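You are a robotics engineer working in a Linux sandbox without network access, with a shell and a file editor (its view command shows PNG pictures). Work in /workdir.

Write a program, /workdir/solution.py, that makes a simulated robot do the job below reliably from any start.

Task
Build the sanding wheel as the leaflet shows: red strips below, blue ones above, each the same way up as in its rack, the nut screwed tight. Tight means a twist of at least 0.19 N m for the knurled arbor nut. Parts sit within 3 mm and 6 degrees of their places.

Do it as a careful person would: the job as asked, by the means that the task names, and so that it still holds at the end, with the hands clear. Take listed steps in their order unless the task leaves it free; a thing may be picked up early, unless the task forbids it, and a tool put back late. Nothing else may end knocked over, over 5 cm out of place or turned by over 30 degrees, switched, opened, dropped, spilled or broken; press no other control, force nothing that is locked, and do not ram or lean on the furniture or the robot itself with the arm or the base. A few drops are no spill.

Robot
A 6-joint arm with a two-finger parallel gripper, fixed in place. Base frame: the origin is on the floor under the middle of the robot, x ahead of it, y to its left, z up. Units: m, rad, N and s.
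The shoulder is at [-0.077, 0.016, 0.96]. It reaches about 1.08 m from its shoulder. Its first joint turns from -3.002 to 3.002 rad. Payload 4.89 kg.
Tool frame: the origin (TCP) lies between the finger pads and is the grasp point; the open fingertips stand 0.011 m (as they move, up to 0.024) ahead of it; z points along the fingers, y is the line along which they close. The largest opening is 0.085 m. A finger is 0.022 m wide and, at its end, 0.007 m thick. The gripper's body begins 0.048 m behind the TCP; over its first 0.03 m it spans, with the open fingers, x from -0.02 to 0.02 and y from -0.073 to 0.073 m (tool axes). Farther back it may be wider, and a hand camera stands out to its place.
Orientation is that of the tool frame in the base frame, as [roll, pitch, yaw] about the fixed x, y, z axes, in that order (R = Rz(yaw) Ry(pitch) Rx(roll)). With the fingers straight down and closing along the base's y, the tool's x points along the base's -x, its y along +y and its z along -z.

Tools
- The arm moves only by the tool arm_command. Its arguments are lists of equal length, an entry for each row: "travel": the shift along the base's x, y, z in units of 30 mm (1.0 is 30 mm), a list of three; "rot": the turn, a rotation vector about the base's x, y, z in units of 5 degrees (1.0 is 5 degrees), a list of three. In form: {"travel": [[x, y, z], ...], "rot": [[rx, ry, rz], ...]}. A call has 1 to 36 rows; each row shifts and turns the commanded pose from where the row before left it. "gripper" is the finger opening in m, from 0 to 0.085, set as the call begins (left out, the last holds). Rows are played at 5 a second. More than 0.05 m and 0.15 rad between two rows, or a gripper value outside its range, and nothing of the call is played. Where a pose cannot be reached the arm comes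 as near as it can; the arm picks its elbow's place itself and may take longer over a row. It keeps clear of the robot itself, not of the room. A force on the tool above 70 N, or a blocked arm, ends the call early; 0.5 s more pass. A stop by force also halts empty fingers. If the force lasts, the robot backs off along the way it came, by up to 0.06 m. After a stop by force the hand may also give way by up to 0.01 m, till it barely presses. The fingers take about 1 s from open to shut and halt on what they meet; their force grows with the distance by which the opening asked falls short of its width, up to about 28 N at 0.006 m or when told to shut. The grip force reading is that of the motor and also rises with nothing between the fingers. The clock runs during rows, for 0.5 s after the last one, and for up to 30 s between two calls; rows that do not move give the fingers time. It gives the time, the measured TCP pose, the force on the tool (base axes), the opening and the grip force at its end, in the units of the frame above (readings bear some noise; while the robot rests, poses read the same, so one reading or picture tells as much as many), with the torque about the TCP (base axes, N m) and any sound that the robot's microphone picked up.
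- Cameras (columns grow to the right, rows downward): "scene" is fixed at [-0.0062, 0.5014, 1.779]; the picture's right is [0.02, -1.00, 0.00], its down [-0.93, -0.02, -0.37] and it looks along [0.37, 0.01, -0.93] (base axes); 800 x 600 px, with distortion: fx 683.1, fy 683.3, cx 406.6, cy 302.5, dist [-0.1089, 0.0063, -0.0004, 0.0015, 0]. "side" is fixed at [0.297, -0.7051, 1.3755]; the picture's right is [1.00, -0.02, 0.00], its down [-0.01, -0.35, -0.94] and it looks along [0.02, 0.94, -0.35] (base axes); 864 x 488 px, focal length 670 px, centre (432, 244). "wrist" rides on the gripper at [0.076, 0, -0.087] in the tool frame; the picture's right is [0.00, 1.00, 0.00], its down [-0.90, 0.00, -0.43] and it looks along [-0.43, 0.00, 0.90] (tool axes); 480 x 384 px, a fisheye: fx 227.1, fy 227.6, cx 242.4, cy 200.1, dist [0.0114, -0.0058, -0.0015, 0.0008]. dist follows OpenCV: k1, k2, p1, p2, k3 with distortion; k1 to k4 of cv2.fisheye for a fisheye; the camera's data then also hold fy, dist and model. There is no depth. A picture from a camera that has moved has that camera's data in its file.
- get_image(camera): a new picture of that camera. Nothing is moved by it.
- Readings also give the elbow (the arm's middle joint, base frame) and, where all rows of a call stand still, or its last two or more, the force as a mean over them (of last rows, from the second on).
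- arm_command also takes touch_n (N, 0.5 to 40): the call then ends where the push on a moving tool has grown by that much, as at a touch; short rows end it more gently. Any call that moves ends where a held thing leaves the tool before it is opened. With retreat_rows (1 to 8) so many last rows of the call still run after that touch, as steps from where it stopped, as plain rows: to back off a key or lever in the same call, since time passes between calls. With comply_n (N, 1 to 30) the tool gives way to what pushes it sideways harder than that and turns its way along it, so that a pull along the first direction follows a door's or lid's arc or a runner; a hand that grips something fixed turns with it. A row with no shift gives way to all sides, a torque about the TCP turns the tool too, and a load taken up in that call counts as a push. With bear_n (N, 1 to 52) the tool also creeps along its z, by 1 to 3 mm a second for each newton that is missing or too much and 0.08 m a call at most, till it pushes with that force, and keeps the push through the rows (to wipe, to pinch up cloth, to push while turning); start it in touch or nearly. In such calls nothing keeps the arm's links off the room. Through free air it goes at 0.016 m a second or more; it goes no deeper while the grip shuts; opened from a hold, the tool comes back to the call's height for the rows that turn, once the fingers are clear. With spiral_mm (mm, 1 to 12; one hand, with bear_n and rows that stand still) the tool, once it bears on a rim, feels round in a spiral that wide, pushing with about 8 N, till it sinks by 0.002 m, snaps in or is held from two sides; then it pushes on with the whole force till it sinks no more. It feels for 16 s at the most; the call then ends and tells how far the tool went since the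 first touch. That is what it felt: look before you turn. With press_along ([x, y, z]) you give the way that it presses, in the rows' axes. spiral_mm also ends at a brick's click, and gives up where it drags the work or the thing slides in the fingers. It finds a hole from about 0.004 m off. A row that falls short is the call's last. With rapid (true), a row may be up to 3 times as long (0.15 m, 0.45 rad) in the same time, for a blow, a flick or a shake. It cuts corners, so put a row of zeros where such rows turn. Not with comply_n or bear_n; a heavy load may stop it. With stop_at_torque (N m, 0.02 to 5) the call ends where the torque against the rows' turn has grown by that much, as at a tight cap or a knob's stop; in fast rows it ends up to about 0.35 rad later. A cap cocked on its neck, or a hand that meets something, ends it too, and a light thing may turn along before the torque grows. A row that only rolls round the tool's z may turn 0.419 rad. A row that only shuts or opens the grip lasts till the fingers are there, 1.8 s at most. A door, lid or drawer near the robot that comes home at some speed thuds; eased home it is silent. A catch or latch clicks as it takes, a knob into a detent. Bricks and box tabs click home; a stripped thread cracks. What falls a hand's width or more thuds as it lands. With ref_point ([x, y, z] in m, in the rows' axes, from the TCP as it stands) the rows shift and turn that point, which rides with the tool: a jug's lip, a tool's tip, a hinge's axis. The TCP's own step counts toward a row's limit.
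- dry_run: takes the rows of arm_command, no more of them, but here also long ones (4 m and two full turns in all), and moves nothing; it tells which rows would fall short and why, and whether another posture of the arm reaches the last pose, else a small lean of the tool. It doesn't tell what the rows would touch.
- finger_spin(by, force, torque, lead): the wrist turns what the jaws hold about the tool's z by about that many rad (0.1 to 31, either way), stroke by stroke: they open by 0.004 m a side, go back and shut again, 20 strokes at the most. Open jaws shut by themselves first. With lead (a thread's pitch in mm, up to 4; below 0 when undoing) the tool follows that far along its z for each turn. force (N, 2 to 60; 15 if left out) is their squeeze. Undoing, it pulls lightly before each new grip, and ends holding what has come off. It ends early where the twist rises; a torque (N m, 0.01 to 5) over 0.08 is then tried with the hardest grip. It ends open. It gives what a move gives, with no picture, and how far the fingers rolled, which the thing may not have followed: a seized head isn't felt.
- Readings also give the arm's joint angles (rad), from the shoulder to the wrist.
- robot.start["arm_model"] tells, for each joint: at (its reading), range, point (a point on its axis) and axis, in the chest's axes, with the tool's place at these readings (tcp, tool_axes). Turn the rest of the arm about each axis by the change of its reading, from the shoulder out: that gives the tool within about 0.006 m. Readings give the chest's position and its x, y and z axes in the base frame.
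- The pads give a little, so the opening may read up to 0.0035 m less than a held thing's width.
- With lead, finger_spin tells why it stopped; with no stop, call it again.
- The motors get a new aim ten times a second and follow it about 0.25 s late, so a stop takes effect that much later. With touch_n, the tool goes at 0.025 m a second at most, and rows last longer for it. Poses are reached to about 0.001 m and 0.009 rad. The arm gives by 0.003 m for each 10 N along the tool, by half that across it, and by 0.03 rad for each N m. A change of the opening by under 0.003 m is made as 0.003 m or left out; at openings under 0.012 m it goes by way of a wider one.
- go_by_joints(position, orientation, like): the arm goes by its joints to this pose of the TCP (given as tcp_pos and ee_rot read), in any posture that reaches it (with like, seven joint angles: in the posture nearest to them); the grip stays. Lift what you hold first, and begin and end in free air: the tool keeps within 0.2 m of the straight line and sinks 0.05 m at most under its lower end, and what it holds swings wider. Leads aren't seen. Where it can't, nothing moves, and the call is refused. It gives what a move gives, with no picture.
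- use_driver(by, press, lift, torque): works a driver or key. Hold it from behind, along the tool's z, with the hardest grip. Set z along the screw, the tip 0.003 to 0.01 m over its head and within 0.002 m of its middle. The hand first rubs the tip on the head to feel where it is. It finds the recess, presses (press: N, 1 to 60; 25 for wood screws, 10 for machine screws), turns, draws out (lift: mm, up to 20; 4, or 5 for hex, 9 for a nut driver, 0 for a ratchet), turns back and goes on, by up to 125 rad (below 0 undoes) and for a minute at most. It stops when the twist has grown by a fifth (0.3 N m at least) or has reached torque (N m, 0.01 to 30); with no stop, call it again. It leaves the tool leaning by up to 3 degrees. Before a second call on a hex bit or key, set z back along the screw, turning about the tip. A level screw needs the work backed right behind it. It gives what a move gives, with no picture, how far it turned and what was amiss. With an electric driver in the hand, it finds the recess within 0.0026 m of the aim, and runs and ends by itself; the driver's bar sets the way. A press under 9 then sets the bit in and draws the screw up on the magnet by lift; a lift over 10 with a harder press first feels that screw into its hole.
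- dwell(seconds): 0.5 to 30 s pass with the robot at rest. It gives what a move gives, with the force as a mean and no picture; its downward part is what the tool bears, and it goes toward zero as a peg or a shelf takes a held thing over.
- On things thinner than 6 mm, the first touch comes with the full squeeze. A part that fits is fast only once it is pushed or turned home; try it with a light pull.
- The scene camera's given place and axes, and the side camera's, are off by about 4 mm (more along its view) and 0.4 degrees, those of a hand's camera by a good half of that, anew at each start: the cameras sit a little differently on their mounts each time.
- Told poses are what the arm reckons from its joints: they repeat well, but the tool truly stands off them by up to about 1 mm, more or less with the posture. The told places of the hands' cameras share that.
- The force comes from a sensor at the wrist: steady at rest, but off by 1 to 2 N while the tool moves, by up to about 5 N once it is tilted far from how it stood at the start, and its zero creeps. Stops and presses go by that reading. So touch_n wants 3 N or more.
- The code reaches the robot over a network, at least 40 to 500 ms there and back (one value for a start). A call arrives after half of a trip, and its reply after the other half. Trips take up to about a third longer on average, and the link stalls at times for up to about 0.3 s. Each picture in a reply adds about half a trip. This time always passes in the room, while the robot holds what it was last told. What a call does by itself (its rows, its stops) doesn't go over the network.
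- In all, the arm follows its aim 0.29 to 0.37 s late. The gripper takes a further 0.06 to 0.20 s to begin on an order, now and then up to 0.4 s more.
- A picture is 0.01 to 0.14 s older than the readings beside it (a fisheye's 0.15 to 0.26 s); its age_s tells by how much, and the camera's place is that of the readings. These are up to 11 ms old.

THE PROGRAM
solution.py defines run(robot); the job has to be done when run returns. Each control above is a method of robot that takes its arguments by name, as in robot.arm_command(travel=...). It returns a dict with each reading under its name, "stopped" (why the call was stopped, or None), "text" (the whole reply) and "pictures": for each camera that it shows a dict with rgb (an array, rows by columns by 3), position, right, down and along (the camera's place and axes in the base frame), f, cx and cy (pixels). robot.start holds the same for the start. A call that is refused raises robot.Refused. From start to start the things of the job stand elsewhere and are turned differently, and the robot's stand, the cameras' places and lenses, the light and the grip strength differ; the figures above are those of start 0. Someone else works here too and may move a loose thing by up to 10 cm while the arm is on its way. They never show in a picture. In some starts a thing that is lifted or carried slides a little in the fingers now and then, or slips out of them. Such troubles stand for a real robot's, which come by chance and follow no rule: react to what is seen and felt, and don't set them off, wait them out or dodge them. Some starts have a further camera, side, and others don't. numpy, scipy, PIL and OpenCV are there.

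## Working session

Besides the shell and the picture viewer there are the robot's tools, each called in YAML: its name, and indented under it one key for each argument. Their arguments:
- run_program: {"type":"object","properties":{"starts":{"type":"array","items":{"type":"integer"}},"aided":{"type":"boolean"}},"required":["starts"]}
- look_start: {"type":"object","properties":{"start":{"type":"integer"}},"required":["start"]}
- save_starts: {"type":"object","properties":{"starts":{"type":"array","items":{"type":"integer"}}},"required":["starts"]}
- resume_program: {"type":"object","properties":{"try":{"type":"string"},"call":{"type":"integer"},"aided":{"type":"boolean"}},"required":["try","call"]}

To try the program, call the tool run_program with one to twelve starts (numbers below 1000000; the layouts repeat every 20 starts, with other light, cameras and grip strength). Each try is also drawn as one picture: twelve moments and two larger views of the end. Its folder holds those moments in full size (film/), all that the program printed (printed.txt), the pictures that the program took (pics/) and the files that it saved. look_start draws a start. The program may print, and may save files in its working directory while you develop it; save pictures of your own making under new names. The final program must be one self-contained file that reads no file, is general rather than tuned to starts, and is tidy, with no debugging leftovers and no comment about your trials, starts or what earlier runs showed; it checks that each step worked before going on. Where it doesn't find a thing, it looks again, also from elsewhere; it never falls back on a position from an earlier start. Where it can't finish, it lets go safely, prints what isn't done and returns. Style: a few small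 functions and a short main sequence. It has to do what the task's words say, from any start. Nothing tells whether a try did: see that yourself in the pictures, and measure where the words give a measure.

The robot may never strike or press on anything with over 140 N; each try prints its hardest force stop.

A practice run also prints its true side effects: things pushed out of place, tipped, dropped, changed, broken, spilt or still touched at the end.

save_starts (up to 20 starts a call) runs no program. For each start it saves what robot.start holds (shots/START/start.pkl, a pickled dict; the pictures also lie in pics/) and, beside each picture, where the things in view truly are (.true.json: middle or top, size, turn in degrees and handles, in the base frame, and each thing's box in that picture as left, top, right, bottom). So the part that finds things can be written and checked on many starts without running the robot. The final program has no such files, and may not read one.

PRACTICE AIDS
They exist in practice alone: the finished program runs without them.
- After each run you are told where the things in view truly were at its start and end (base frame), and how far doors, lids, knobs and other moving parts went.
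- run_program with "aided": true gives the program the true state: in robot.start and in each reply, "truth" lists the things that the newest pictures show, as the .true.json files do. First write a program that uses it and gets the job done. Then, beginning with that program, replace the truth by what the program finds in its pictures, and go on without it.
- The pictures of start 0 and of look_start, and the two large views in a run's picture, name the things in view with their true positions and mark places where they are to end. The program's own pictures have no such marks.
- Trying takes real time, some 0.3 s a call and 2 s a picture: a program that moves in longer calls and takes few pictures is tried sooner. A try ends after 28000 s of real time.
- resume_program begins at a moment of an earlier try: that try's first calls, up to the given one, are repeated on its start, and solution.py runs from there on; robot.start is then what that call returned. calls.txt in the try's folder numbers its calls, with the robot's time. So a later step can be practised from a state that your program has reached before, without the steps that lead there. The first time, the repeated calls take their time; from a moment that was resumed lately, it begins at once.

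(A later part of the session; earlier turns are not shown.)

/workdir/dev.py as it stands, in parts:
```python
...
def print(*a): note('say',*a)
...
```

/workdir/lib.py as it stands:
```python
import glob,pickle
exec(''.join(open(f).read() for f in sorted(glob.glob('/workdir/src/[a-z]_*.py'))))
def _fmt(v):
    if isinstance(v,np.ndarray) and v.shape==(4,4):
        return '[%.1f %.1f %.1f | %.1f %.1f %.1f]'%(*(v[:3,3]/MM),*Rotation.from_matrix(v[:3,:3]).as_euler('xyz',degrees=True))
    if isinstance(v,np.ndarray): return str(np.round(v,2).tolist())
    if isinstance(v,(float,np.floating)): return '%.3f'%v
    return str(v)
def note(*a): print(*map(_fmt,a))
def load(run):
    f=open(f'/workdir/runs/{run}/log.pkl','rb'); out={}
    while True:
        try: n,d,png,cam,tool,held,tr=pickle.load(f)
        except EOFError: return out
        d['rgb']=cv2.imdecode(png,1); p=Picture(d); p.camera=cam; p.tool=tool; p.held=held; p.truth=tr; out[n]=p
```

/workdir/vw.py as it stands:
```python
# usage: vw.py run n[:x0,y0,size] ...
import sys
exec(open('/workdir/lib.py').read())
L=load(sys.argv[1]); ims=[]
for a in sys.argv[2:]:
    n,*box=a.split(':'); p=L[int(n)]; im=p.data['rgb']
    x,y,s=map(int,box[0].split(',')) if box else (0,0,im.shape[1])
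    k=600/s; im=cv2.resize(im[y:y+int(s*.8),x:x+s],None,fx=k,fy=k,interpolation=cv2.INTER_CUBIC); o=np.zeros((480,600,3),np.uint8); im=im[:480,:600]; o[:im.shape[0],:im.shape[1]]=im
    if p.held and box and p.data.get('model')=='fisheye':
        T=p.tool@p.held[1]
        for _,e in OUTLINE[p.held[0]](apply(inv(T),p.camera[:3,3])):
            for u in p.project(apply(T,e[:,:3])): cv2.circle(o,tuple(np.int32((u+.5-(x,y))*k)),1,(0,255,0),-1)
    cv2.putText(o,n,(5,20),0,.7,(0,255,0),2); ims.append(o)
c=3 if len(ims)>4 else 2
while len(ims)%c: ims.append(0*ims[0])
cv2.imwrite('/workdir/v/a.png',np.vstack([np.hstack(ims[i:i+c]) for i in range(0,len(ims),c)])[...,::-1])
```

```bash
cd /workdir; cat > nt.sh <<'E'
#!/bin/bash
# nt.sh RUN from_t to_t
awk -v a=$2 -v b=$3 '$1+0>=a && $1+0<=b' runs/$1/notes.txt | sed 's/stopped in row \([0-9]*\): the force on the tool changed.*\[\]/touch \1/; s/ | 0.0 0.0 / |/; s/^ *//' | grep -v " ring " | cut -c1-${4:-130}
E
chmod +x nt.sh; ./nt.sh 021_start7 0 999
```

```text
25 p7 arbor 0.914 [445.0 430.3 740.0 |-45.2] [-1.1 -1.0 -1.0 | 0.2 -0.1 -0.0]
39 p10 STEP 0 disc
39 p10 aside disc [-12.3 62.3 8.0 |-0.0]
47 p10 take disc 249.163 12 0.005
47 p11 refit disc 0.987 [0.3 -0.6 0.0 |-0.0]
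55 p12 held disc 0.947 [1.6 0.4 -0.7 | -0.0 0.0 -0.0]
55 p12 carry disc 0.012
60 p13 held disc 0.947 [0.0 -0.1 0.0 | -0.0 0.0 -0.0]
64 p13   reply touch 7 F [1.0, -0.1, 0.4] w 0.055
64 p13 lower disc [-0.2 0.4 -0.8 | -0.2 0.2 -0.2]
70 p13 take disc 277.163 35 0.012
70 p14 refit disc 1.000 [-1.0 -0.4 0.0 |-0.0]
78 p15 held disc 0.944 [1.4 0.1 -0.4 |0.0]
78 p15 carry disc 0.002
82 p16 held disc 0.867 [-0.0 0.1 0.4 | -0.0 0.0 0.0]
84 p16 over [0.0 0.8 121.2 |0.2]
90 p16   reply touch 27 F [1.4, 1.3, 1.0] w 0.055
90 p16 lower disc [0.4 0.6 -0.4 | -0.1 0.0 0.2]
94 p17 placed 0.656 [-0.3 0.3 -1.2 |0.0]
94 p17 STEP 1 hub
94 p17 aside blue [96.4 -38.5 40.5 |100.0]
98 p17 take blue 45.163 0 0.006
98 p18 refit blue 0.841 [-0.8 -3.8 0.0 |-0.0]
106 p19 held blue 0.886 [0.4 -0.9 0.1 | 0.0 -1.0 0.0]
106 p19 carry blue 0.012
110 p20 held blue 0.886 [0.2 -0.1 0.0 | -0.0 0.5 -0.0]
113 p20   reply touch 7 F [0.3, -0.5, 1.1] w 0.008
113 p20 lower blue [-0.6 -0.7 -0.1 | 0.2 -0.1 0.2]
120 p20 take hub 237.163 35 0.012
120 p21 refit hub 0.794 [1.0 0.2 0.0 |-7.7]
128 p22 held hub 0.789 [1.0 -0.7 0.9 |-0.4]
128 p22 carry hub 0.004
133 p23 held hub 0.843 [0.0 -0.0 -0.0 |-0.1]
134 p23 over [-0.1 0.5 112.6 | -0.1 0.0 0.1]
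140 p23 lower hub [0.4 0.2 0.4 | -0.1 0.0 0.1]
144 p24 placed 0.755 [-0.3 0.3 0.1 |0.5]
144 p24 STEP 2 red
144 p24 aside blue [133.9 -31.9 40.5 |100.0]
149 p24 take blue 45.163 0 0.006
149 p25 refit blue 0.932 [-1.1 -4.0 0.0 |-0.3]
157 p26 held blue 0.886 [0.3 -0.9 0.2 | -0.0 -0.4 0.0]
157 p26 carry blue 0.011
161 p27 held blue 0.909 [-0.1 -0.1 -0.1 | 0.0 -0.4 -0.0]
164 p27   reply touch 7 F [0.5, -0.9, 0.7] w 0.008
164 p27 lower blue [-0.1 -0.4 0.2 | 0.3 -0.1 0.1]
173 p27 take red 45.163 0 0.006
173 p28 refit red 0.614 [-5.2 9.1 0.0 |-4.7]
181 p29 held red 0.614 [-0.5 -0.6 0.0 | 0.0 -1.8 0.0]
188 p30 held red 0.545 [-0.5 -0.5 -0.0 | -0.0 -1.0 0.0]
188 p30 hub 0.775 [-0.3 -0.0 0.0 |0.1]
189 p30 aim [5.0 0.1 3.7 | -0.1 -0.5 -0.1]
191 p30   reply touch 6 F [2.6, -1.3, 0.5] w 0.008
191 p30 entry False [4.8 0.1 1.1 | -0.0 -0.5 -0.1]
198 p30   reply  ['the tool went since the first touch:[0.0018, -0.0086, -0.0002]'] F [2.3, -0.6, 6.0] w 0.008
198 p30 spiral [12.5 -5.4 0.8 | 0.4 -0.3 2.1]
202 p31 held red 0.500 [0.1 0.0 0.1 | 0.0 0.2 0.0]
202 p31 hub 0.765 [0.0 0.2 0.0 |-2.8]
204 p31 aim [4.8 -0.2 4.3 | 0.1 -1.3 0.2]
206 p31   reply touch 6 F [0.8, -1.5, 0.4] w 0.008
206 p31 entry False [4.7 0.5 1.3 | 0.2 -1.3 0.2]
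212 p31   reply  ['the tool went since the first touch:[0.0012, -0.0088, -0.0001]'] F [2.5, -1.3, 8.0] w 0.008
212 p31 spiral [12.1 -5.4 0.8 | 0.4 -1.1 2.8]
216 p32 held red 0.568 [0.7 0.0 0.2 | -0.0 1.2 -0.0]
216 p32 hub 0.765 [0.3 0.2 0.0 |-3.7]
218 p32 aim [4.5 0.2 4.1 | 0.3 -0.9 -0.4]
220 p32   reply touch 6 F [1.0, -2.0, 0.6] w 0.008
220 p32 entry False [4.3 1.1 1.2 | 0.5 -0.9 -0.4]
227 p32   reply  ['the tool went since the first touch:[0.0038, -0.0068, -0.0001]'] F [4.7, 5.3, 7.0] w 0.008
227 p32 spiral [11.9 -0.9 1.0 | 1.2 -0.5 1.9]
228 p32 TROUBLE a red strip did not go into its slot
```

```bash
cd /workdir && ./nt.sh 021_start18 85 999
```

```text
89 p14 take hub 249.986 35 0.012
89 p15 refit hub 0.000 [-1.1 0.5 0.0 |0.7]
89 p15 TROUBLE the hub part is not where it was
112 p18 take hub 241.986 35 0.012
112 p19 refit hub 0.770 [0.3 0.3 0.0 |12.7]
121 p20 held hub 0.735 [0.2 -0.9 -0.0 | -0.0 0.0 0.8]
121 p20 carry hub 0.003
126 p21 held hub 0.784 [-0.1 -0.0 -0.0 |0.1]
128 p21 over [-0.1 -0.3 112.1 | 0.1 -0.0 -0.1]
134 p21 lower hub [0.2 0.0 -0.7 | 0.0 -0.0 0.1]
138 p22 placed 0.804 [0.3 -0.1 -0.3 |0.0]
138 p22 STEP 2 red
143 p22 take red 89.986 0 0.006
143 p23 refit red 0.591 [1.6 7.9 0.0 |-14.2]
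148 p23   reply touch 7 F [-0.6, 0.2, 2.6] w 0.021
148 p23 TROUBLE the fingers met something beside the red part
170 p26 take red 89.986 0 0.002
170 p27 refit red 0.523 [0.1 0.4 0.0 |-3.6]
174 p27   reply touch 7 F [-0.3, 0.4, 2.0] w 0.021
174 p27 TROUBLE the fingers met something beside the red part
196 p30 take red 89.986 0 0.003
196 p31 refit red 0.523 [-0.8 -0.5 0.0 |30.2]
206 p32 held red 0.659 [0.6 -0.5 -0.0 | -0.0 -3.4 0.0]
214 p33 held red 0.614 [0.1 -0.1 0.0 | -0.0 0.1 0.0]
214 p33 hub 0.755 [0.1 0.0 0.0 |0.2]
216 p33 aim [5.0 0.4 4.0 | -0.0 -1.3 -0.3]
218 p33   reply touch 5 F [0.8, -1.9, 0.7] w 0.008
218 p33 entry False [5.0 0.8 1.5 | 0.1 -1.2 -0.3]
225 p33   reply  ['the tool went since the first touch:[-0.0051, -0.0051, -0.0002]'] F [2.6, -2.1, 9.6] w 0.008
225 p33 spiral [10.0 -4.6 1.5 | 0.4 -0.9 1.2]
229 p34 held red 0.636 [0.1 -0.0 0.1 | -0.0 0.2 0.0]
229 p34 hub 0.691 [-0.3 0.3 0.0 |-5.3]
232 p34 aim [5.3 0.7 2.9 | 0.3 -1.6 -0.4]
233 p34   reply touch 5 F [0.5, -1.1, 1.0] w 0.008
233 p34 entry False [5.4 1.0 1.3 | 0.4 -1.3 -0.5]
240 p34   reply  ['the tool went since the first touch:[-0.0024, -0.0071, -0.0001]'] F [6.2, -4.0, 9.0] w 0.008
240 p34 spiral [13.1 -1.1 1.2 | 1.2 -1.3 1.8]
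245 p35 held red 0.523 [0.1 -0.2 0.0 | 0.0 0.3 0.0]
245 p35 hub 0.775 [-0.3 0.3 0.0 |-5.2]
247 p35 aim [5.5 -0.0 3.7 | 0.7 -1.3 -0.0]
249 p35   reply touch 5 F [0.4, -1.5, -0.3] w 0.008
249 p35 entry False [5.1 0.8 1.4 | 0.8 -1.1 -0.1]
266 p35   reply  ['the tool went since the first touch:[0.0002, -0.0057, -0.0012]'] F [2.0, 2.4, 7.5] w 0.008
266 p35 spiral [10.7 2.1 0.2 | 1.9 -0.4 0.3]
268 p35 TROUBLE a red strip did not go into its slot
```

```bash
cd /workdir && python3 vw.py 021_start7 28 29:192,150,120 30:192,150,120 8 && cp v/a.png v/b.png && python3 vw.py 021_start18 23 27 31 33:192,150,120
```

```text
(no output)
```

View /workdir/v/b.png

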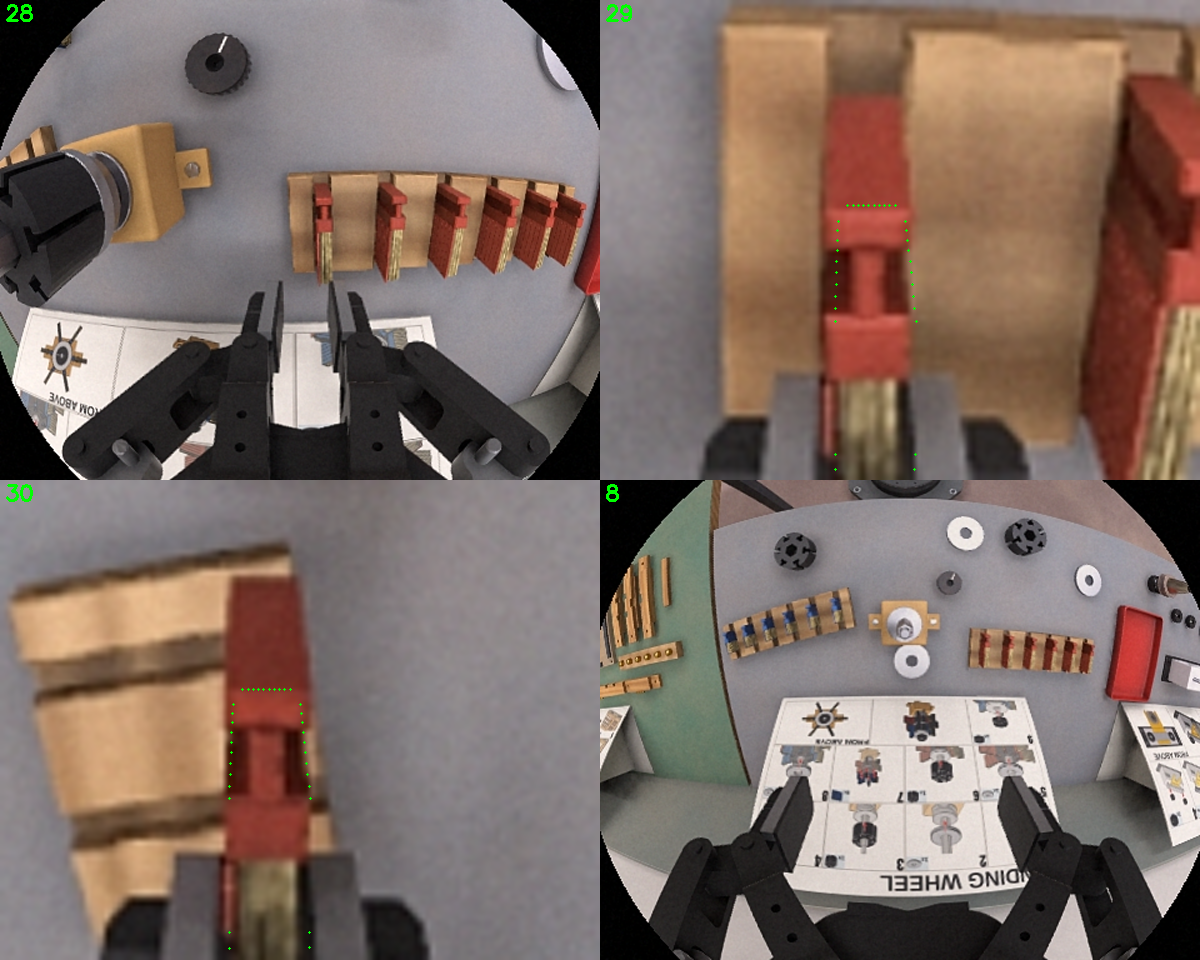

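View /workdir/v/a.png

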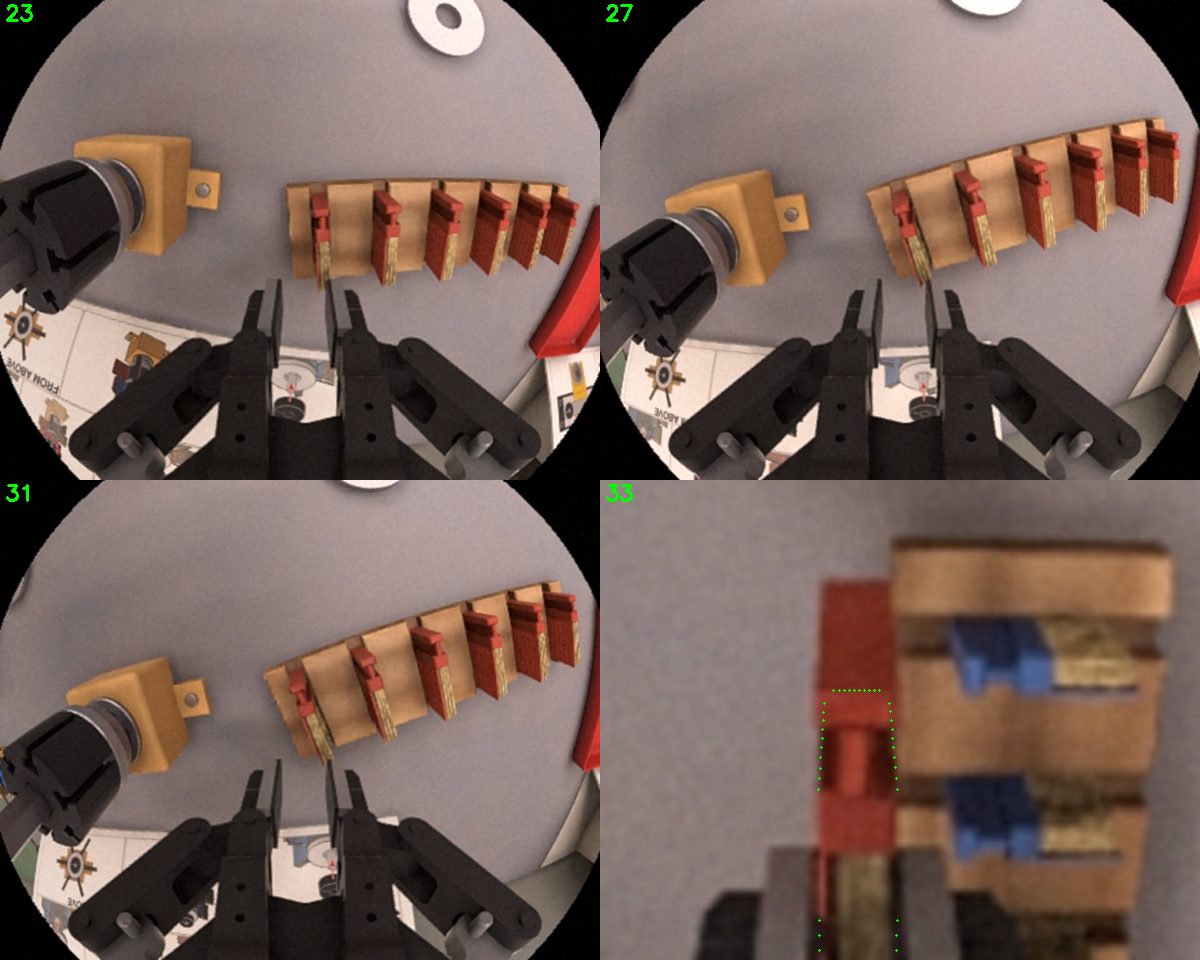

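```bash
cd /workdir && for s in 1 3 5 10 13 17; do echo "== $s"; awk '($3=="refit" && $5<0.72) || ($3=="held" && $5<0.72) || $3=="TROUBLE" || $3=="no" || $3=="spin" || ($3=="placed" && $4<0.62) || ($3=="lower" && $4=="nut")' runs/021_start$s/notes.txt | sed 's/ | 0.0 0.0 / |/; s/^ *//; s/the twist at the wrist rose to the torque asked for/TQ/' | cut -c1-125; done
```

```text
== 1
152 p23 refit red 0.591 [-1.3 4.2 0.0 |1.7]
228 p31 held red 0.705 [0.1 -0.2 0.1 | -0.0 0.7 -0.0]
405 p51 held hub 0.696 [-0.1 -0.3 0.7 |0.9]
622 p75 held blue 0.705 [-0.5 -0.1 -0.0 | 0.0 0.2 0.0]
690 p82 TROUBLE the arm was stopped on its way
== 3
56 p12 held nut 0.623 [-1.3 0.6 -0.5 | -0.0 0.0 0.0]
61 p13 held nut 0.623 [0.1 -0.2 0.1 |0.0]
65 p13 lower nut [-0.7 -0.1 -0.5 | 0.2 -0.1 -0.0]
126 p21 refit hub 0.637 [-0.3 -1.0 0.0 |30.3]
140 p23 held hub 0.632 [0.0 -0.1 -0.4 |-0.6]
156 p25 refit red 0.705 [-0.8 6.1 0.0 |1.1]
193 p29 refit red 0.705 [-0.9 6.5 0.0 |-2.6]
329 p42 refit red 0.636 [5.3 7.3 0.0 |-9.1]
360 p46 refit red 0.682 [7.8 9.0 0.0 |-8.4]
424 p54 refit hub 0.588 [0.5 -0.9 0.0 |22.8]
432 p55 held hub 0.583 [1.5 -1.2 -0.0 | -0.0 0.0 1.1]
437 p56 held hub 0.672 [-0.1 0.0 -0.4 |-0.3]
578 p71 held blue 0.682 [-0.4 1.0 -0.0 |-0.0]
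609 p74 refit blue 0.591 [1.4 0.1 0.0 |-1.1]
704 p86 refit nut 0.714 [-0.2 0.2 0.0 |0.0]
712 p87 held nut 0.714 [-0.5 0.8 -1.3 |-0.0]
721 p88 lower nut [0.3 1.2 6.7 | 0.2 0.1 0.1]
721 p89 spin None 18.500 0.840 [-0.1 -0.0 4.4 |0.0] [0.8 -0.2 12.6 | 179.7 0.9 105.4]
791 p90 spin None 15.708 0.900 [0.1 -0.0 0.8 |0.0] [0.6 -0.1 10.3 | 179.2 -0.4 105.2]
858 p91 spin TQ 3.159 0.735 [-0.2 0.1 -0.8 |0.0] [0.9 -0.6 8.7 | 179.6 -0.4 -94.6]
== 5
85 p16 held hub 0.647 [-0.9 0.3 0.5 | -0.0 0.0 0.5]
88 p17 held hub 0.672 [-0.1 -0.1 -0.1 |-0.1]
135 p23 refit red 0.659 [-0.7 5.5 0.0 |2.0]
241 p34 refit red 0.477 [-2.2 8.3 0.0 |0.5]
241 p34 TROUBLE the red part is not where it was
261 p38 refit red 0.659 [-1.7 8.0 0.0 |1.5]
268 p39 held red 0.659 [-1.6 0.9 -0.3 | 0.0 -2.1 -0.0]
326 p46 refit red 0.682 [-3.1 9.8 0.0 |-1.9]
366 p50 refit disc 0.344 [-0.3 1.8 0.0 |-0.0]
366 p50 TROUBLE the disc part is not where it was
411 p58 refit hub 0.706 [1.5 0.4 0.0 |8.4]
418 p59 held hub 0.696 [-0.6 0.4 0.6 |-1.6]
422 p60 held hub 0.691 [0.0 -0.0 0.0 | -0.0 0.0 -0.1]
665 p90 refit nut 0.618 [-4.1 -5.1 0.0 |-0.0]
672 p91 held nut 0.544 [0.6 1.6 0.9 |-0.0]
678 p92 held nut 0.632 [0.0 0.0 0.8 | -0.0 0.0 -0.0]
681 p92 lower nut [0.4 -0.4 1.5 | -0.1 0.2 -0.1]
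703 p95 lower nut [1.7 -0.5 7.1 | 0.0 -0.3 0.4]
703 p96 spin None 18.326 0.940 [0.2 0.7 5.8 |0.0] [1.3 0.0 12.0 | 179.5 0.6 102.1]
771 p97 spin None 15.708 0.860 [-0.1 0.2 1.8 |0.0] [0.9 0.3 10.6 | 179.1 0.3 102.1]
837 p98 spin TQ 3.543 0.760 [-0.3 -0.3 0.8 |0.0] [1.3 -0.7 9.2 | 179.8 -0.3 -108.1]
== 10
42 p10 no way False [607.5 585.3 821.5 | 180.0 -12.0 -168.0]
42 p10 no way False [602.9 585.7 822.4 | -180.0 -24.0 -144.0]
42 p10 no way False [601.4 586.9 822.4 | -180.0 -24.0 -112.0]
42 p10 no way False [602.6 586.1 822.4 | -180.0 -24.0 -136.0]
42 p10 no way False [607.4 585.8 821.5 | -180.0 -12.0 -164.0]
42 p10 no way False [603.0 590.7 821.5 | 180.0 -12.0 -112.0]
42 p10 no way False [601.6 586.8 822.4 | -180.0 -24.0 -116.0]
63 p12 no way False [555.7 542.2 954.4 | 179.7 -35.0 -145.2]
63 p12 no way False [554.5 543.5 954.4 | 179.7 -35.0 -130.2]
87 p15 refit hub 0.632 [0.1 -1.1 0.0 |-2.1]
96 p16 held hub 0.605 [-0.6 0.1 0.3 | -0.0 0.0 -0.2]
101 p17 held hub 0.589 [-0.1 -0.0 0.1 | -0.0 0.0 0.1]
112 p18 refit hub 0.711 [0.5 -0.4 0.0 |7.9]
120 p19 held hub 0.696 [-0.7 0.1 0.8 |0.6]
141 p22 refit red 0.636 [-0.3 5.1 0.0 |0.2]
205 p29 refit red 0.523 [-0.6 5.4 0.0 |0.2]
235 p33 refit red 0.659 [-0.2 5.5 0.0 |0.1]
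411 p54 held hub 0.647 [0.1 -0.0 0.6 |-0.7]
411 p54 no way False [553.5 542.9 973.7 | 179.7 -35.0 -126.2]
474 p62 TROUBLE the arm was stopped on its way
== 13
77 p15 refit hub 0.059 [2.8 0.6 0.0 |-0.3]
77 p15 TROUBLE the hub part is not where it was
97 p19 refit hub 0.706 [-0.0 -0.3 0.0 |37.0]
162 p27 refit red 0.705 [-0.6 4.7 0.0 |0.9]
225 p34 refit red 0.705 [-0.1 4.0 0.0 |1.3]
410 p54 refit hub 0.711 [-0.6 -0.2 0.0 |30.5]
700 p88 lower nut [0.4 -0.4 -0.3 | -0.2 0.2 0.2]
723 p91 lower nut [0.3 -0.6 18.4 | -0.3 -0.1 -0.0]
723 p91 TROUBLE the nut did not go over the stud
== 17
100 p19 refit red 0.682 [2.0 5.3 0.0 |1.0]
108 p20 held red 0.591 [0.4 -1.3 0.1 | 0.0 -0.3 -0.0]
177 p28 held blue 0.614 [-0.2 -1.1 -0.0 | -0.0 -0.1 -0.0]
228 p35 held red 0.659 [-0.3 -1.3 -0.2 | 0.0 -3.3 -0.0]
299 p43 held red 0.705 [-0.5 -1.0 -0.1 | 0.0 -1.7 -0.0]
345 p49 no way False [427.0 780.6 822.4 | 180.0 -35.0 -56.0]
345 p49 no way False [426.3 779.9 822.4 | 180.0 -35.0 -44.0]
617 p84 lower nut [0.9 0.8 17.2 | 0.4 -0.0 -0.0]
617 p84 TROUBLE the nut did not go over the stud
```

```bash
cd /workdir && ./nt.sh 021_start1 660 999 200| tail -8; echo; ./nt.sh 021_start10 440 999 260 | tail -7; echo; ./nt.sh 021_start3 300 392 | grep -vE "hub|carry|take|aim"; echo;  ./nt.sh 021_start5 440 640 | grep -E "STEP|entry|spiral|lower"
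```

```text
668 p80   reply touch 7 F [0.7, 0.6, 0.5] w 0.055
668 p80 lower disc [0.6 -0.2 -0.7 | 0.2 -0.3 0.1]
677 p80 take disc 245.216 35 0.011
677 p81 refit disc 1.000 [0.1 0.7 0.0 |-0.0]
686 p82 held disc 0.989 [-0.6 -0.7 0.2 | -0.0 0.0 -0.0]
686 p82 carry disc 0.004
690 p82   reply stopped in row 13: the held thing left the tool; the commanded pose is now the measured on ['heard:thud'] F [-1.3, -0.6, -0.4] w 0.016
690 p82 TROUBLE the arm was stopped on its way

451 p59 lower blue [-0.4 0.0 -0.3 | 0.2 0.4 -0.2]
458 p60 STEP 11 blue
464 p60 take blue 44.935 0 0.006
464 p61 refit blue 0.818 [-0.0 -4.7 0.0 |0.5]
472 p62 held blue 0.932 [-0.5 0.2 -0.0 | 0.0 -1.4 0.0]
474 p62   reply stopped in row 7: the held thing left the tool; the commanded pose is now the measured one ['heard:thud'] F [0.4, 0.1, -0.2] w 0.000
474 p62 TROUBLE the arm was stopped on its way

305 p40 held red 0.932 [0.1 -0.1 -0.0 | 0.0 0.1 0.0]
309 p40   reply touch 6 F [0.6, 0.5, 0.7] w 0.008
309 p40 entry False [-0.5 0.3 0.4 | 0.1 0.0 0.1]
315 p40   reply stopped in row 2: it sank and bears again, or is held from two sides; the commanded pose i ['the tool went since t
315 p40 spiral [-0.4 1.1 -34.7 | -0.0 -1.1 -1.2]
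322 p41 STEP 6 red
329 p42 refit red 0.636 [5.3 7.3 0.0 |-9.1]
337 p43 held red 0.864 [-0.0 1.1 -0.2 | 0.0 -1.3 0.0]
342 p44 held red 0.932 [-0.3 -0.2 -0.1 | 0.0 -0.3 -0.0]
346 p44 entry True [0.4 -0.0 -5.9 | 0.1 -0.5 0.2]
348 p44 lower red [-0.1 0.1 -0.8 | 0.1 -0.5 0.2]
355 p45 STEP 7 red
360 p46 refit red 0.682 [7.8 9.0 0.0 |-8.4]
368 p47 held red 0.909 [-0.2 1.2 -0.0 | -0.0 -0.2 -0.0]
374 p48 held red 0.864 [-0.4 -0.2 -0.1 | 0.0 -0.6 0.0]
378 p48 entry True [0.1 0.0 -5.3 | 0.2 0.0 0.2]
380 p48 lower red [-0.2 0.0 -0.6 | 0.2 0.1 0.2]
387 p49 STEP 8 disc

452 p64 entry False [4.0 -1.0 -2.6 | -0.1 -0.9 0.1]
460 p64 spiral [8.5 -0.9 -35.9 | -0.0 0.6 -0.0]
466 p65 STEP 11 blue
487 p68 entry True [0.2 -0.2 -5.7 | 0.0 -0.2 -0.1]
489 p68 lower blue [0.1 -0.3 -0.5 | -0.1 -0.1 -0.1]
496 p69 STEP 12 blue
517 p72 entry False [0.3 0.9 -0.7 | 0.3 0.1 0.1]
526 p72 spiral [-0.6 3.7 -34.8 | -0.3 0.3 -3.2]
533 p73 STEP 13 blue
555 p76 entry True [0.5 0.4 -5.3 | 0.3 0.4 -0.4]
557 p76 lower blue [0.8 0.6 -0.5 | 0.4 0.5 -0.4]
564 p77 STEP 14 blue
586 p80 entry False [0.4 0.2 0.1 | 0.6 0.3 -0.5]
592 p80 spiral [1.1 1.7 -35.4 | 0.2 0.5 -1.3]
599 p81 STEP 15 blue
621 p84 entry False [-0.3 -0.9 1.1 | 0.1 0.2 -0.5]
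628 p84 spiral [1.9 1.4 -35.1 | 0.2 0.9 -0.5]
634 p85 STEP 16 disc
```

```bash
cd /workdir && cat > t23.py <<'E'
import sys
exec(open('lib.py').read())
L=load(sys.argv[1]); last=None
for n,p in L.items():
    if not p.truth: continue
    cur=sorted((t['name'][:5],*np.round(np.array(t['centre'])*1000).astype(int).tolist()) for t in p.truth if sys.argv[2] in t['name'])
    seen=globals().setdefault('seen',set())
    new=[c for c in cur if not any(np.abs(np.subtract(c[1:],s[1:])).max()<4 for s in seen)]
    seen.update(new)
    if new and n>10: print(n,[c[1:] for c in new])
E
python3 t23.py 021_start3 long | tr '\n' ' '; ./nt.sh 021_start3 150 300 | grep -E "entry|spiral|lower|aim"
```

```text
26 [(450, 564, 784)] 27 [(542, 404, 876)] 28 [(511, 435, 835)] 30 [(424, 590, 784)] 31 [(457, 383, 876)] 32 [(469, 426, 835)] 34 [(321, 700, 763), (348, 672, 763), (399, 616, 783)] 35 [(565, 489, 877)] 36 [(522, 477, 835)] 38 [(326, 702, 763), (374, 644, 783)] 39 [(393, 447, 876)] 40 [(431, 448, 765), (470, 390, 744), (605, 466, 751)] 41 [(438, 459, 835)] 43 [(350, 675, 784)] 44 [(505, 552, 877)] 45 [(494, 508, 835)] 47 [(324, 704, 783)] 48 [(419, 531, 875)] 49 [(452, 499, 835)] 172 p27 aim [-0.7 -0.1 3.6 | 0.1 0.3 0.2]
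174 p27 entry False [-0.4 -0.1 0.7 | 0.1 0.3 0.2]
180 p27 spiral [1.7 0.6 -35.2 | 0.1 0.8 0.2]
211 p31 aim [0.1 -0.8 3.3 | 0.2 0.1 -0.0]
213 p31 entry False [0.3 -0.2 0.1 | 0.2 0.1 -0.0]
233 p31 spiral [-0.2 0.5 -34.9 | 0.6 0.4 0.1]
262 p35 aim [0.1 0.2 3.1 | -0.2 -0.0 -0.0]
264 p35 entry True [0.2 0.2 -5.7 | -0.3 -0.0 -0.0]
266 p35 lower red [0.2 0.4 -0.8 | -0.2 0.1 -0.0]
295 p39 aim [-0.3 1.0 3.6 | 0.3 0.3 0.0]
297 p39 entry True [-0.6 1.1 -5.3 | 0.3 0.3 0.0]
299 p39 lower red [-1.1 0.6 12.9 | 0.2 0.2 0.0]
```

```bash
cd /workdir && python3 - <<'E'
exec(open('lib.py').read())
L=load('021_start3')
for t in L[max(L)].truth:
    if 'long' in t['name']: print(t)
a=L[max(L)].data['rgb'][20:240,100:380]
b=cv2.imread(sorted(glob.glob('runs/021_start10/film/*'))[-1]); print(sorted(glob.glob('runs/021_start10/film/*'))[-3:],b.shape)
cv2.imwrite('v/a.png',np.hstack([cv2.resize(a[...,::-1],(840,660),interpolation=cv2.INTER_CUBIC),cv2.resize(b,(880,660),interpolation=cv2.INTER_CUBIC)]))
E
```

```text
{'name': 'long sanding strip', 'centre': [0.453, 0.5, 0.835], 'size': [0.05, 0.008, 0.035], 'yaw': 131.0, 'tilt': 2, 'foot_top_z': [0.817, 0.853]}
{'name': 'long sanding strip', 'centre': [0.495, 0.507, 0.835], 'size': [0.05, 0.008, 0.035], 'yaw': 71.0, 'tilt': 2, 'foot_top_z': [0.817, 0.853]}
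{'name': 'long sanding strip', 'centre': [0.438, 0.459, 0.835], 'size': [0.05, 0.008, 0.035], 'yaw': -169.0, 'tilt': 2, 'foot_top_z': [0.817, 0.853]}
{'name': 'long sanding strip', 'centre': [0.605, 0.466, 0.75], 'size': [0.05, 0.008, 0.035], 'yaw': 45.0, 'tilt': 90, 'foot_top_z': [0.74, 0.76]}
{'name': 'long sanding strip', 'centre': [0.431, 0.448, 0.765], 'size': [0.05, 0.008, 0.035], 'yaw': 155.0, 'tilt': 90, 'foot_top_z': [0.74, 0.79]}
{'name': 'long sanding strip', 'centre': [0.47, 0.39, 0.744], 'size': [0.05, 0.008, 0.035], 'yaw': 44.0, 'tilt': 90, 'foot_top_z': [0.74, 0.748]}
['runs/021_start10/film/09_341s.png', 'runs/021_start10/film/10_402s.png', 'runs/021_start10/film/11_475s.png'] (400, 640, 3)
```

View /workdir/v/a.png

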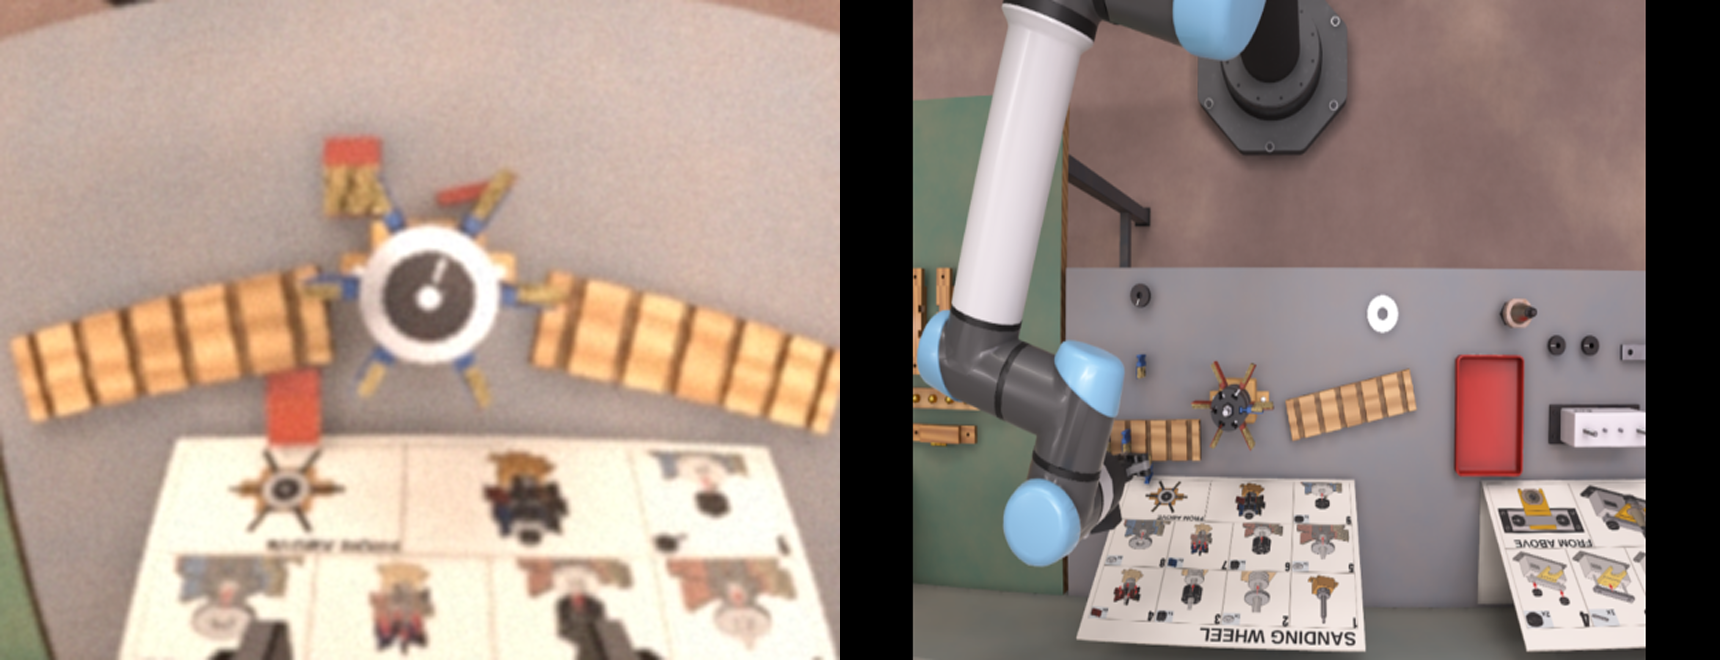

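```bash
cd /workdir && ./nt.sh 021_start5 430 452 | grep -E "refit|held|aim"; ./nt.sh 021_start13 700 730 | grep -E "refit|held|over|reply"; ./nt.sh 021_start17 590 730| grep -E "refit|held|over|reply"; python3 vw.py 021_start5 62:182,130,120 63:182,160,120 64:182,160,120 50 90:140,80,200 91:140,140,200
```

```text
435 p62 refit blue 1.000 [2.8 -1.4 0.0 |-1.6]
443 p63 held blue 0.909 [-0.8 1.2 -0.1 | 0.0 -0.2 -0.0]
449 p64 held blue 0.727 [-0.3 -0.2 0.0 | -0.0 3.2 -0.0]
450 p64 aim [2.7 -0.5 4.2 | 0.1 -0.5 -0.0]
700 p88   reply touch 7 F [0.1, -0.1, 1.2] w 0.035
706 p89 refit nut 0.920 [-0.1 -0.4 0.0 |0.0]
714 p90 held nut 0.920 [0.7 -1.4 -0.9 |0.0]
719 p91 held nut 0.840 [0.1 -0.2 -0.5 |-0.0]
721 p91 over [-0.4 -0.5 25.0 | -0.2 0.3 -0.0]
723 p91   reply touch 7 F [0.5, 2.0, 0.3] w 0.035
723 p91 TROUBLE the nut did not go over the stud
590 p80 held disc 0.922 [-0.0 -0.0 -0.1 |-0.0]
592 p80 over [-0.5 0.1 32.3 | -0.1 0.0 0.2]
603 p82 refit nut 0.959 [-0.5 -0.2 0.0 |-0.0]
610 p83 held nut 0.939 [1.4 1.5 -1.0 | -0.0 0.0 0.0]
614 p84 held nut 0.796 [0.1 -0.2 0.0 |-0.0]
616 p84 over [-0.1 -0.6 23.8 | 0.2 -0.0 -0.0]
617 p84   reply touch 7 F [2.9, 2.1, -2.8] w 0.036
617 p84 TROUBLE the nut did not go over the stud
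```

View /workdir/v/a.png

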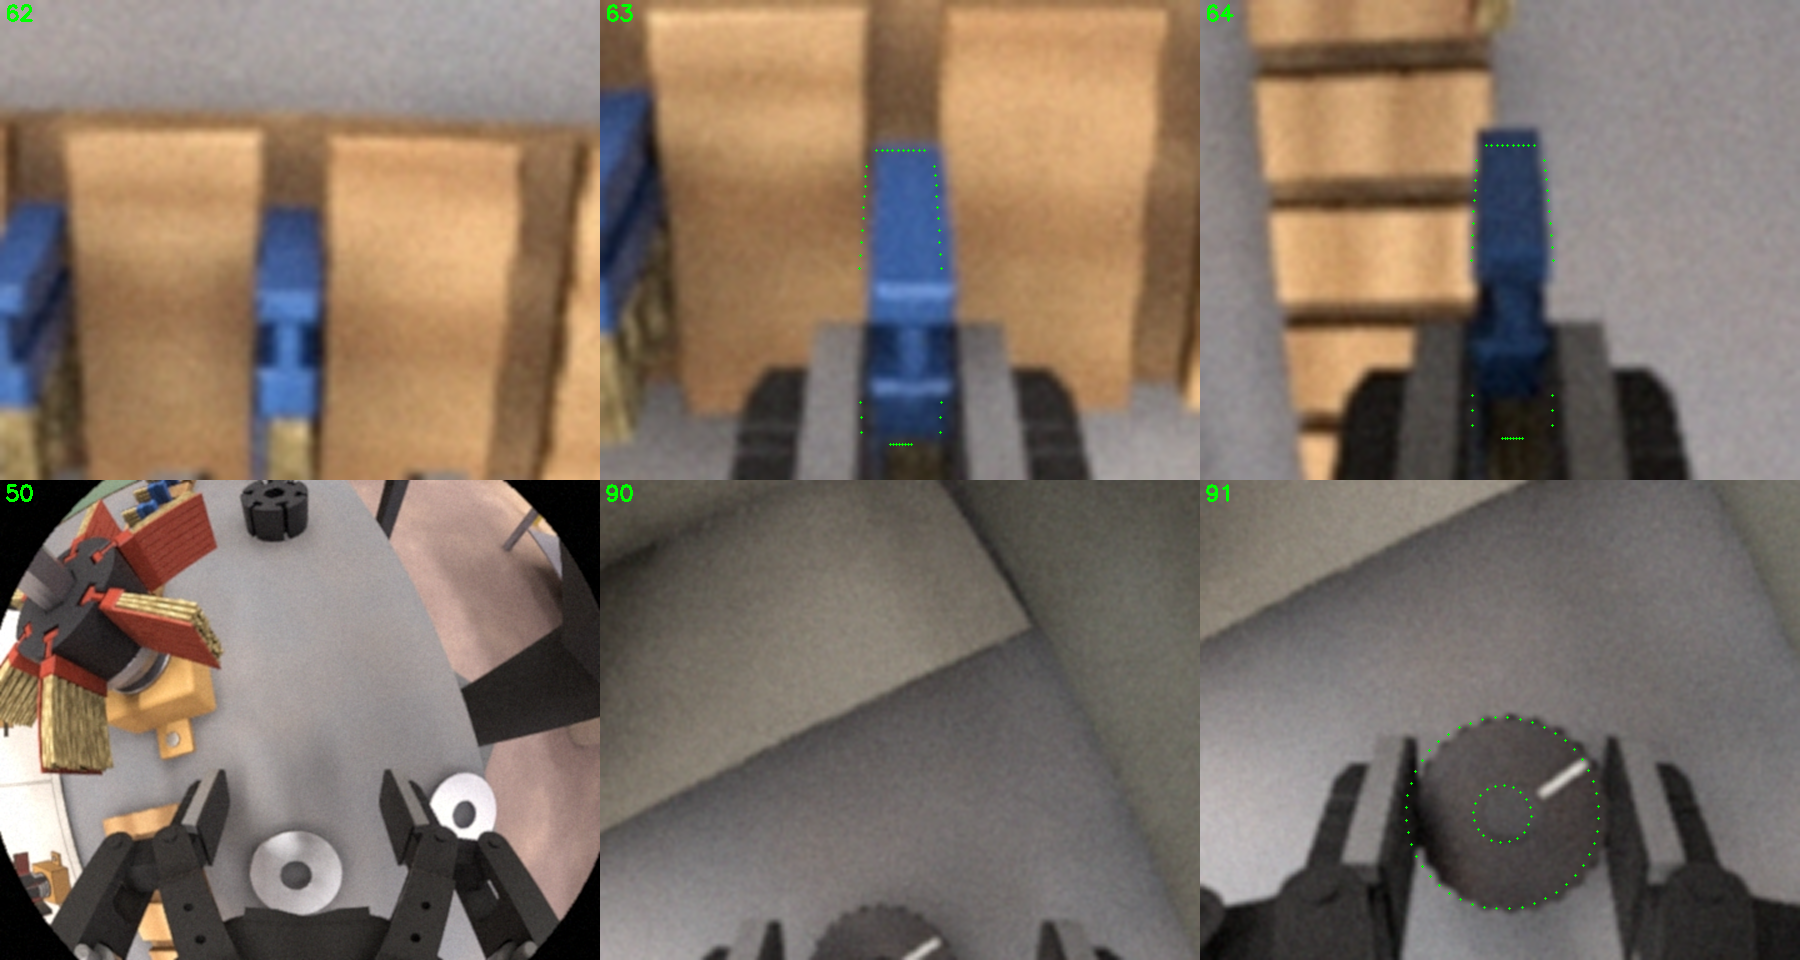

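```bash
cd /workdir && python3 - <<'E'
import glob,re,numpy as np
R=[];S=[]
for f in glob.glob('runs/02[01]_start*/notes.txt'):
    if 'start7' in f or 'start18' in f: continue
    kind=None
    for l in open(f):
        w=l.replace('[',' ').replace(']',' ').split()
        if len(w)>4 and w[2]=='STEP': kind=w[4]
        if len(w)>4 and w[2]=='entry': R.append((kind=='blue',w[3]=='True',float(w[4]),float(w[5])))
        if len(w)>4 and w[2]=='spiral': S.append((kind=='blue',float(w[3]),float(w[4]),float(w[5])))
R=np.array(R);S=np.array(S)
for b in (0,1):
    r=R[R[:,0]==b]; s=S[(S[:,0]==b)&(abs(S[:,1])<4)]
    print(b,len(r),r[:,1].mean(),'ok',r[r[:,1]==1,2:].mean(0).round(2),'fail',r[(r[:,1]==0)&(r[:,2]<3),2:].mean(0).round(2),'spiral',s[:,1:3].mean(0).round(2),s[:,1:3].std(0).round(2),len(s))
E
grep -h "take" runs/021_start10/notes.txt | head -4; grep -c . runs/021_start3/calls.txt
```

```text
0 43 0.5581395348837209 ok [ 0.11 -0.15] fail [0.08 0.09] spiral [0.52 0.28] [1.22 0.8 ] 18
1 37 0.4864864864864865 ok [-0.16 -0.12] fail [-0.13  0.06] spiral [0.99 0.18] [1.3  1.29] 18
   55 p10 take disc 48.935 35 0.009
   87 p14 take hub 236.935 12 0.005
  112 p17 take hub 240.935 35 0.012
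  141 p21 take red 44.935 0 0.006
394
```

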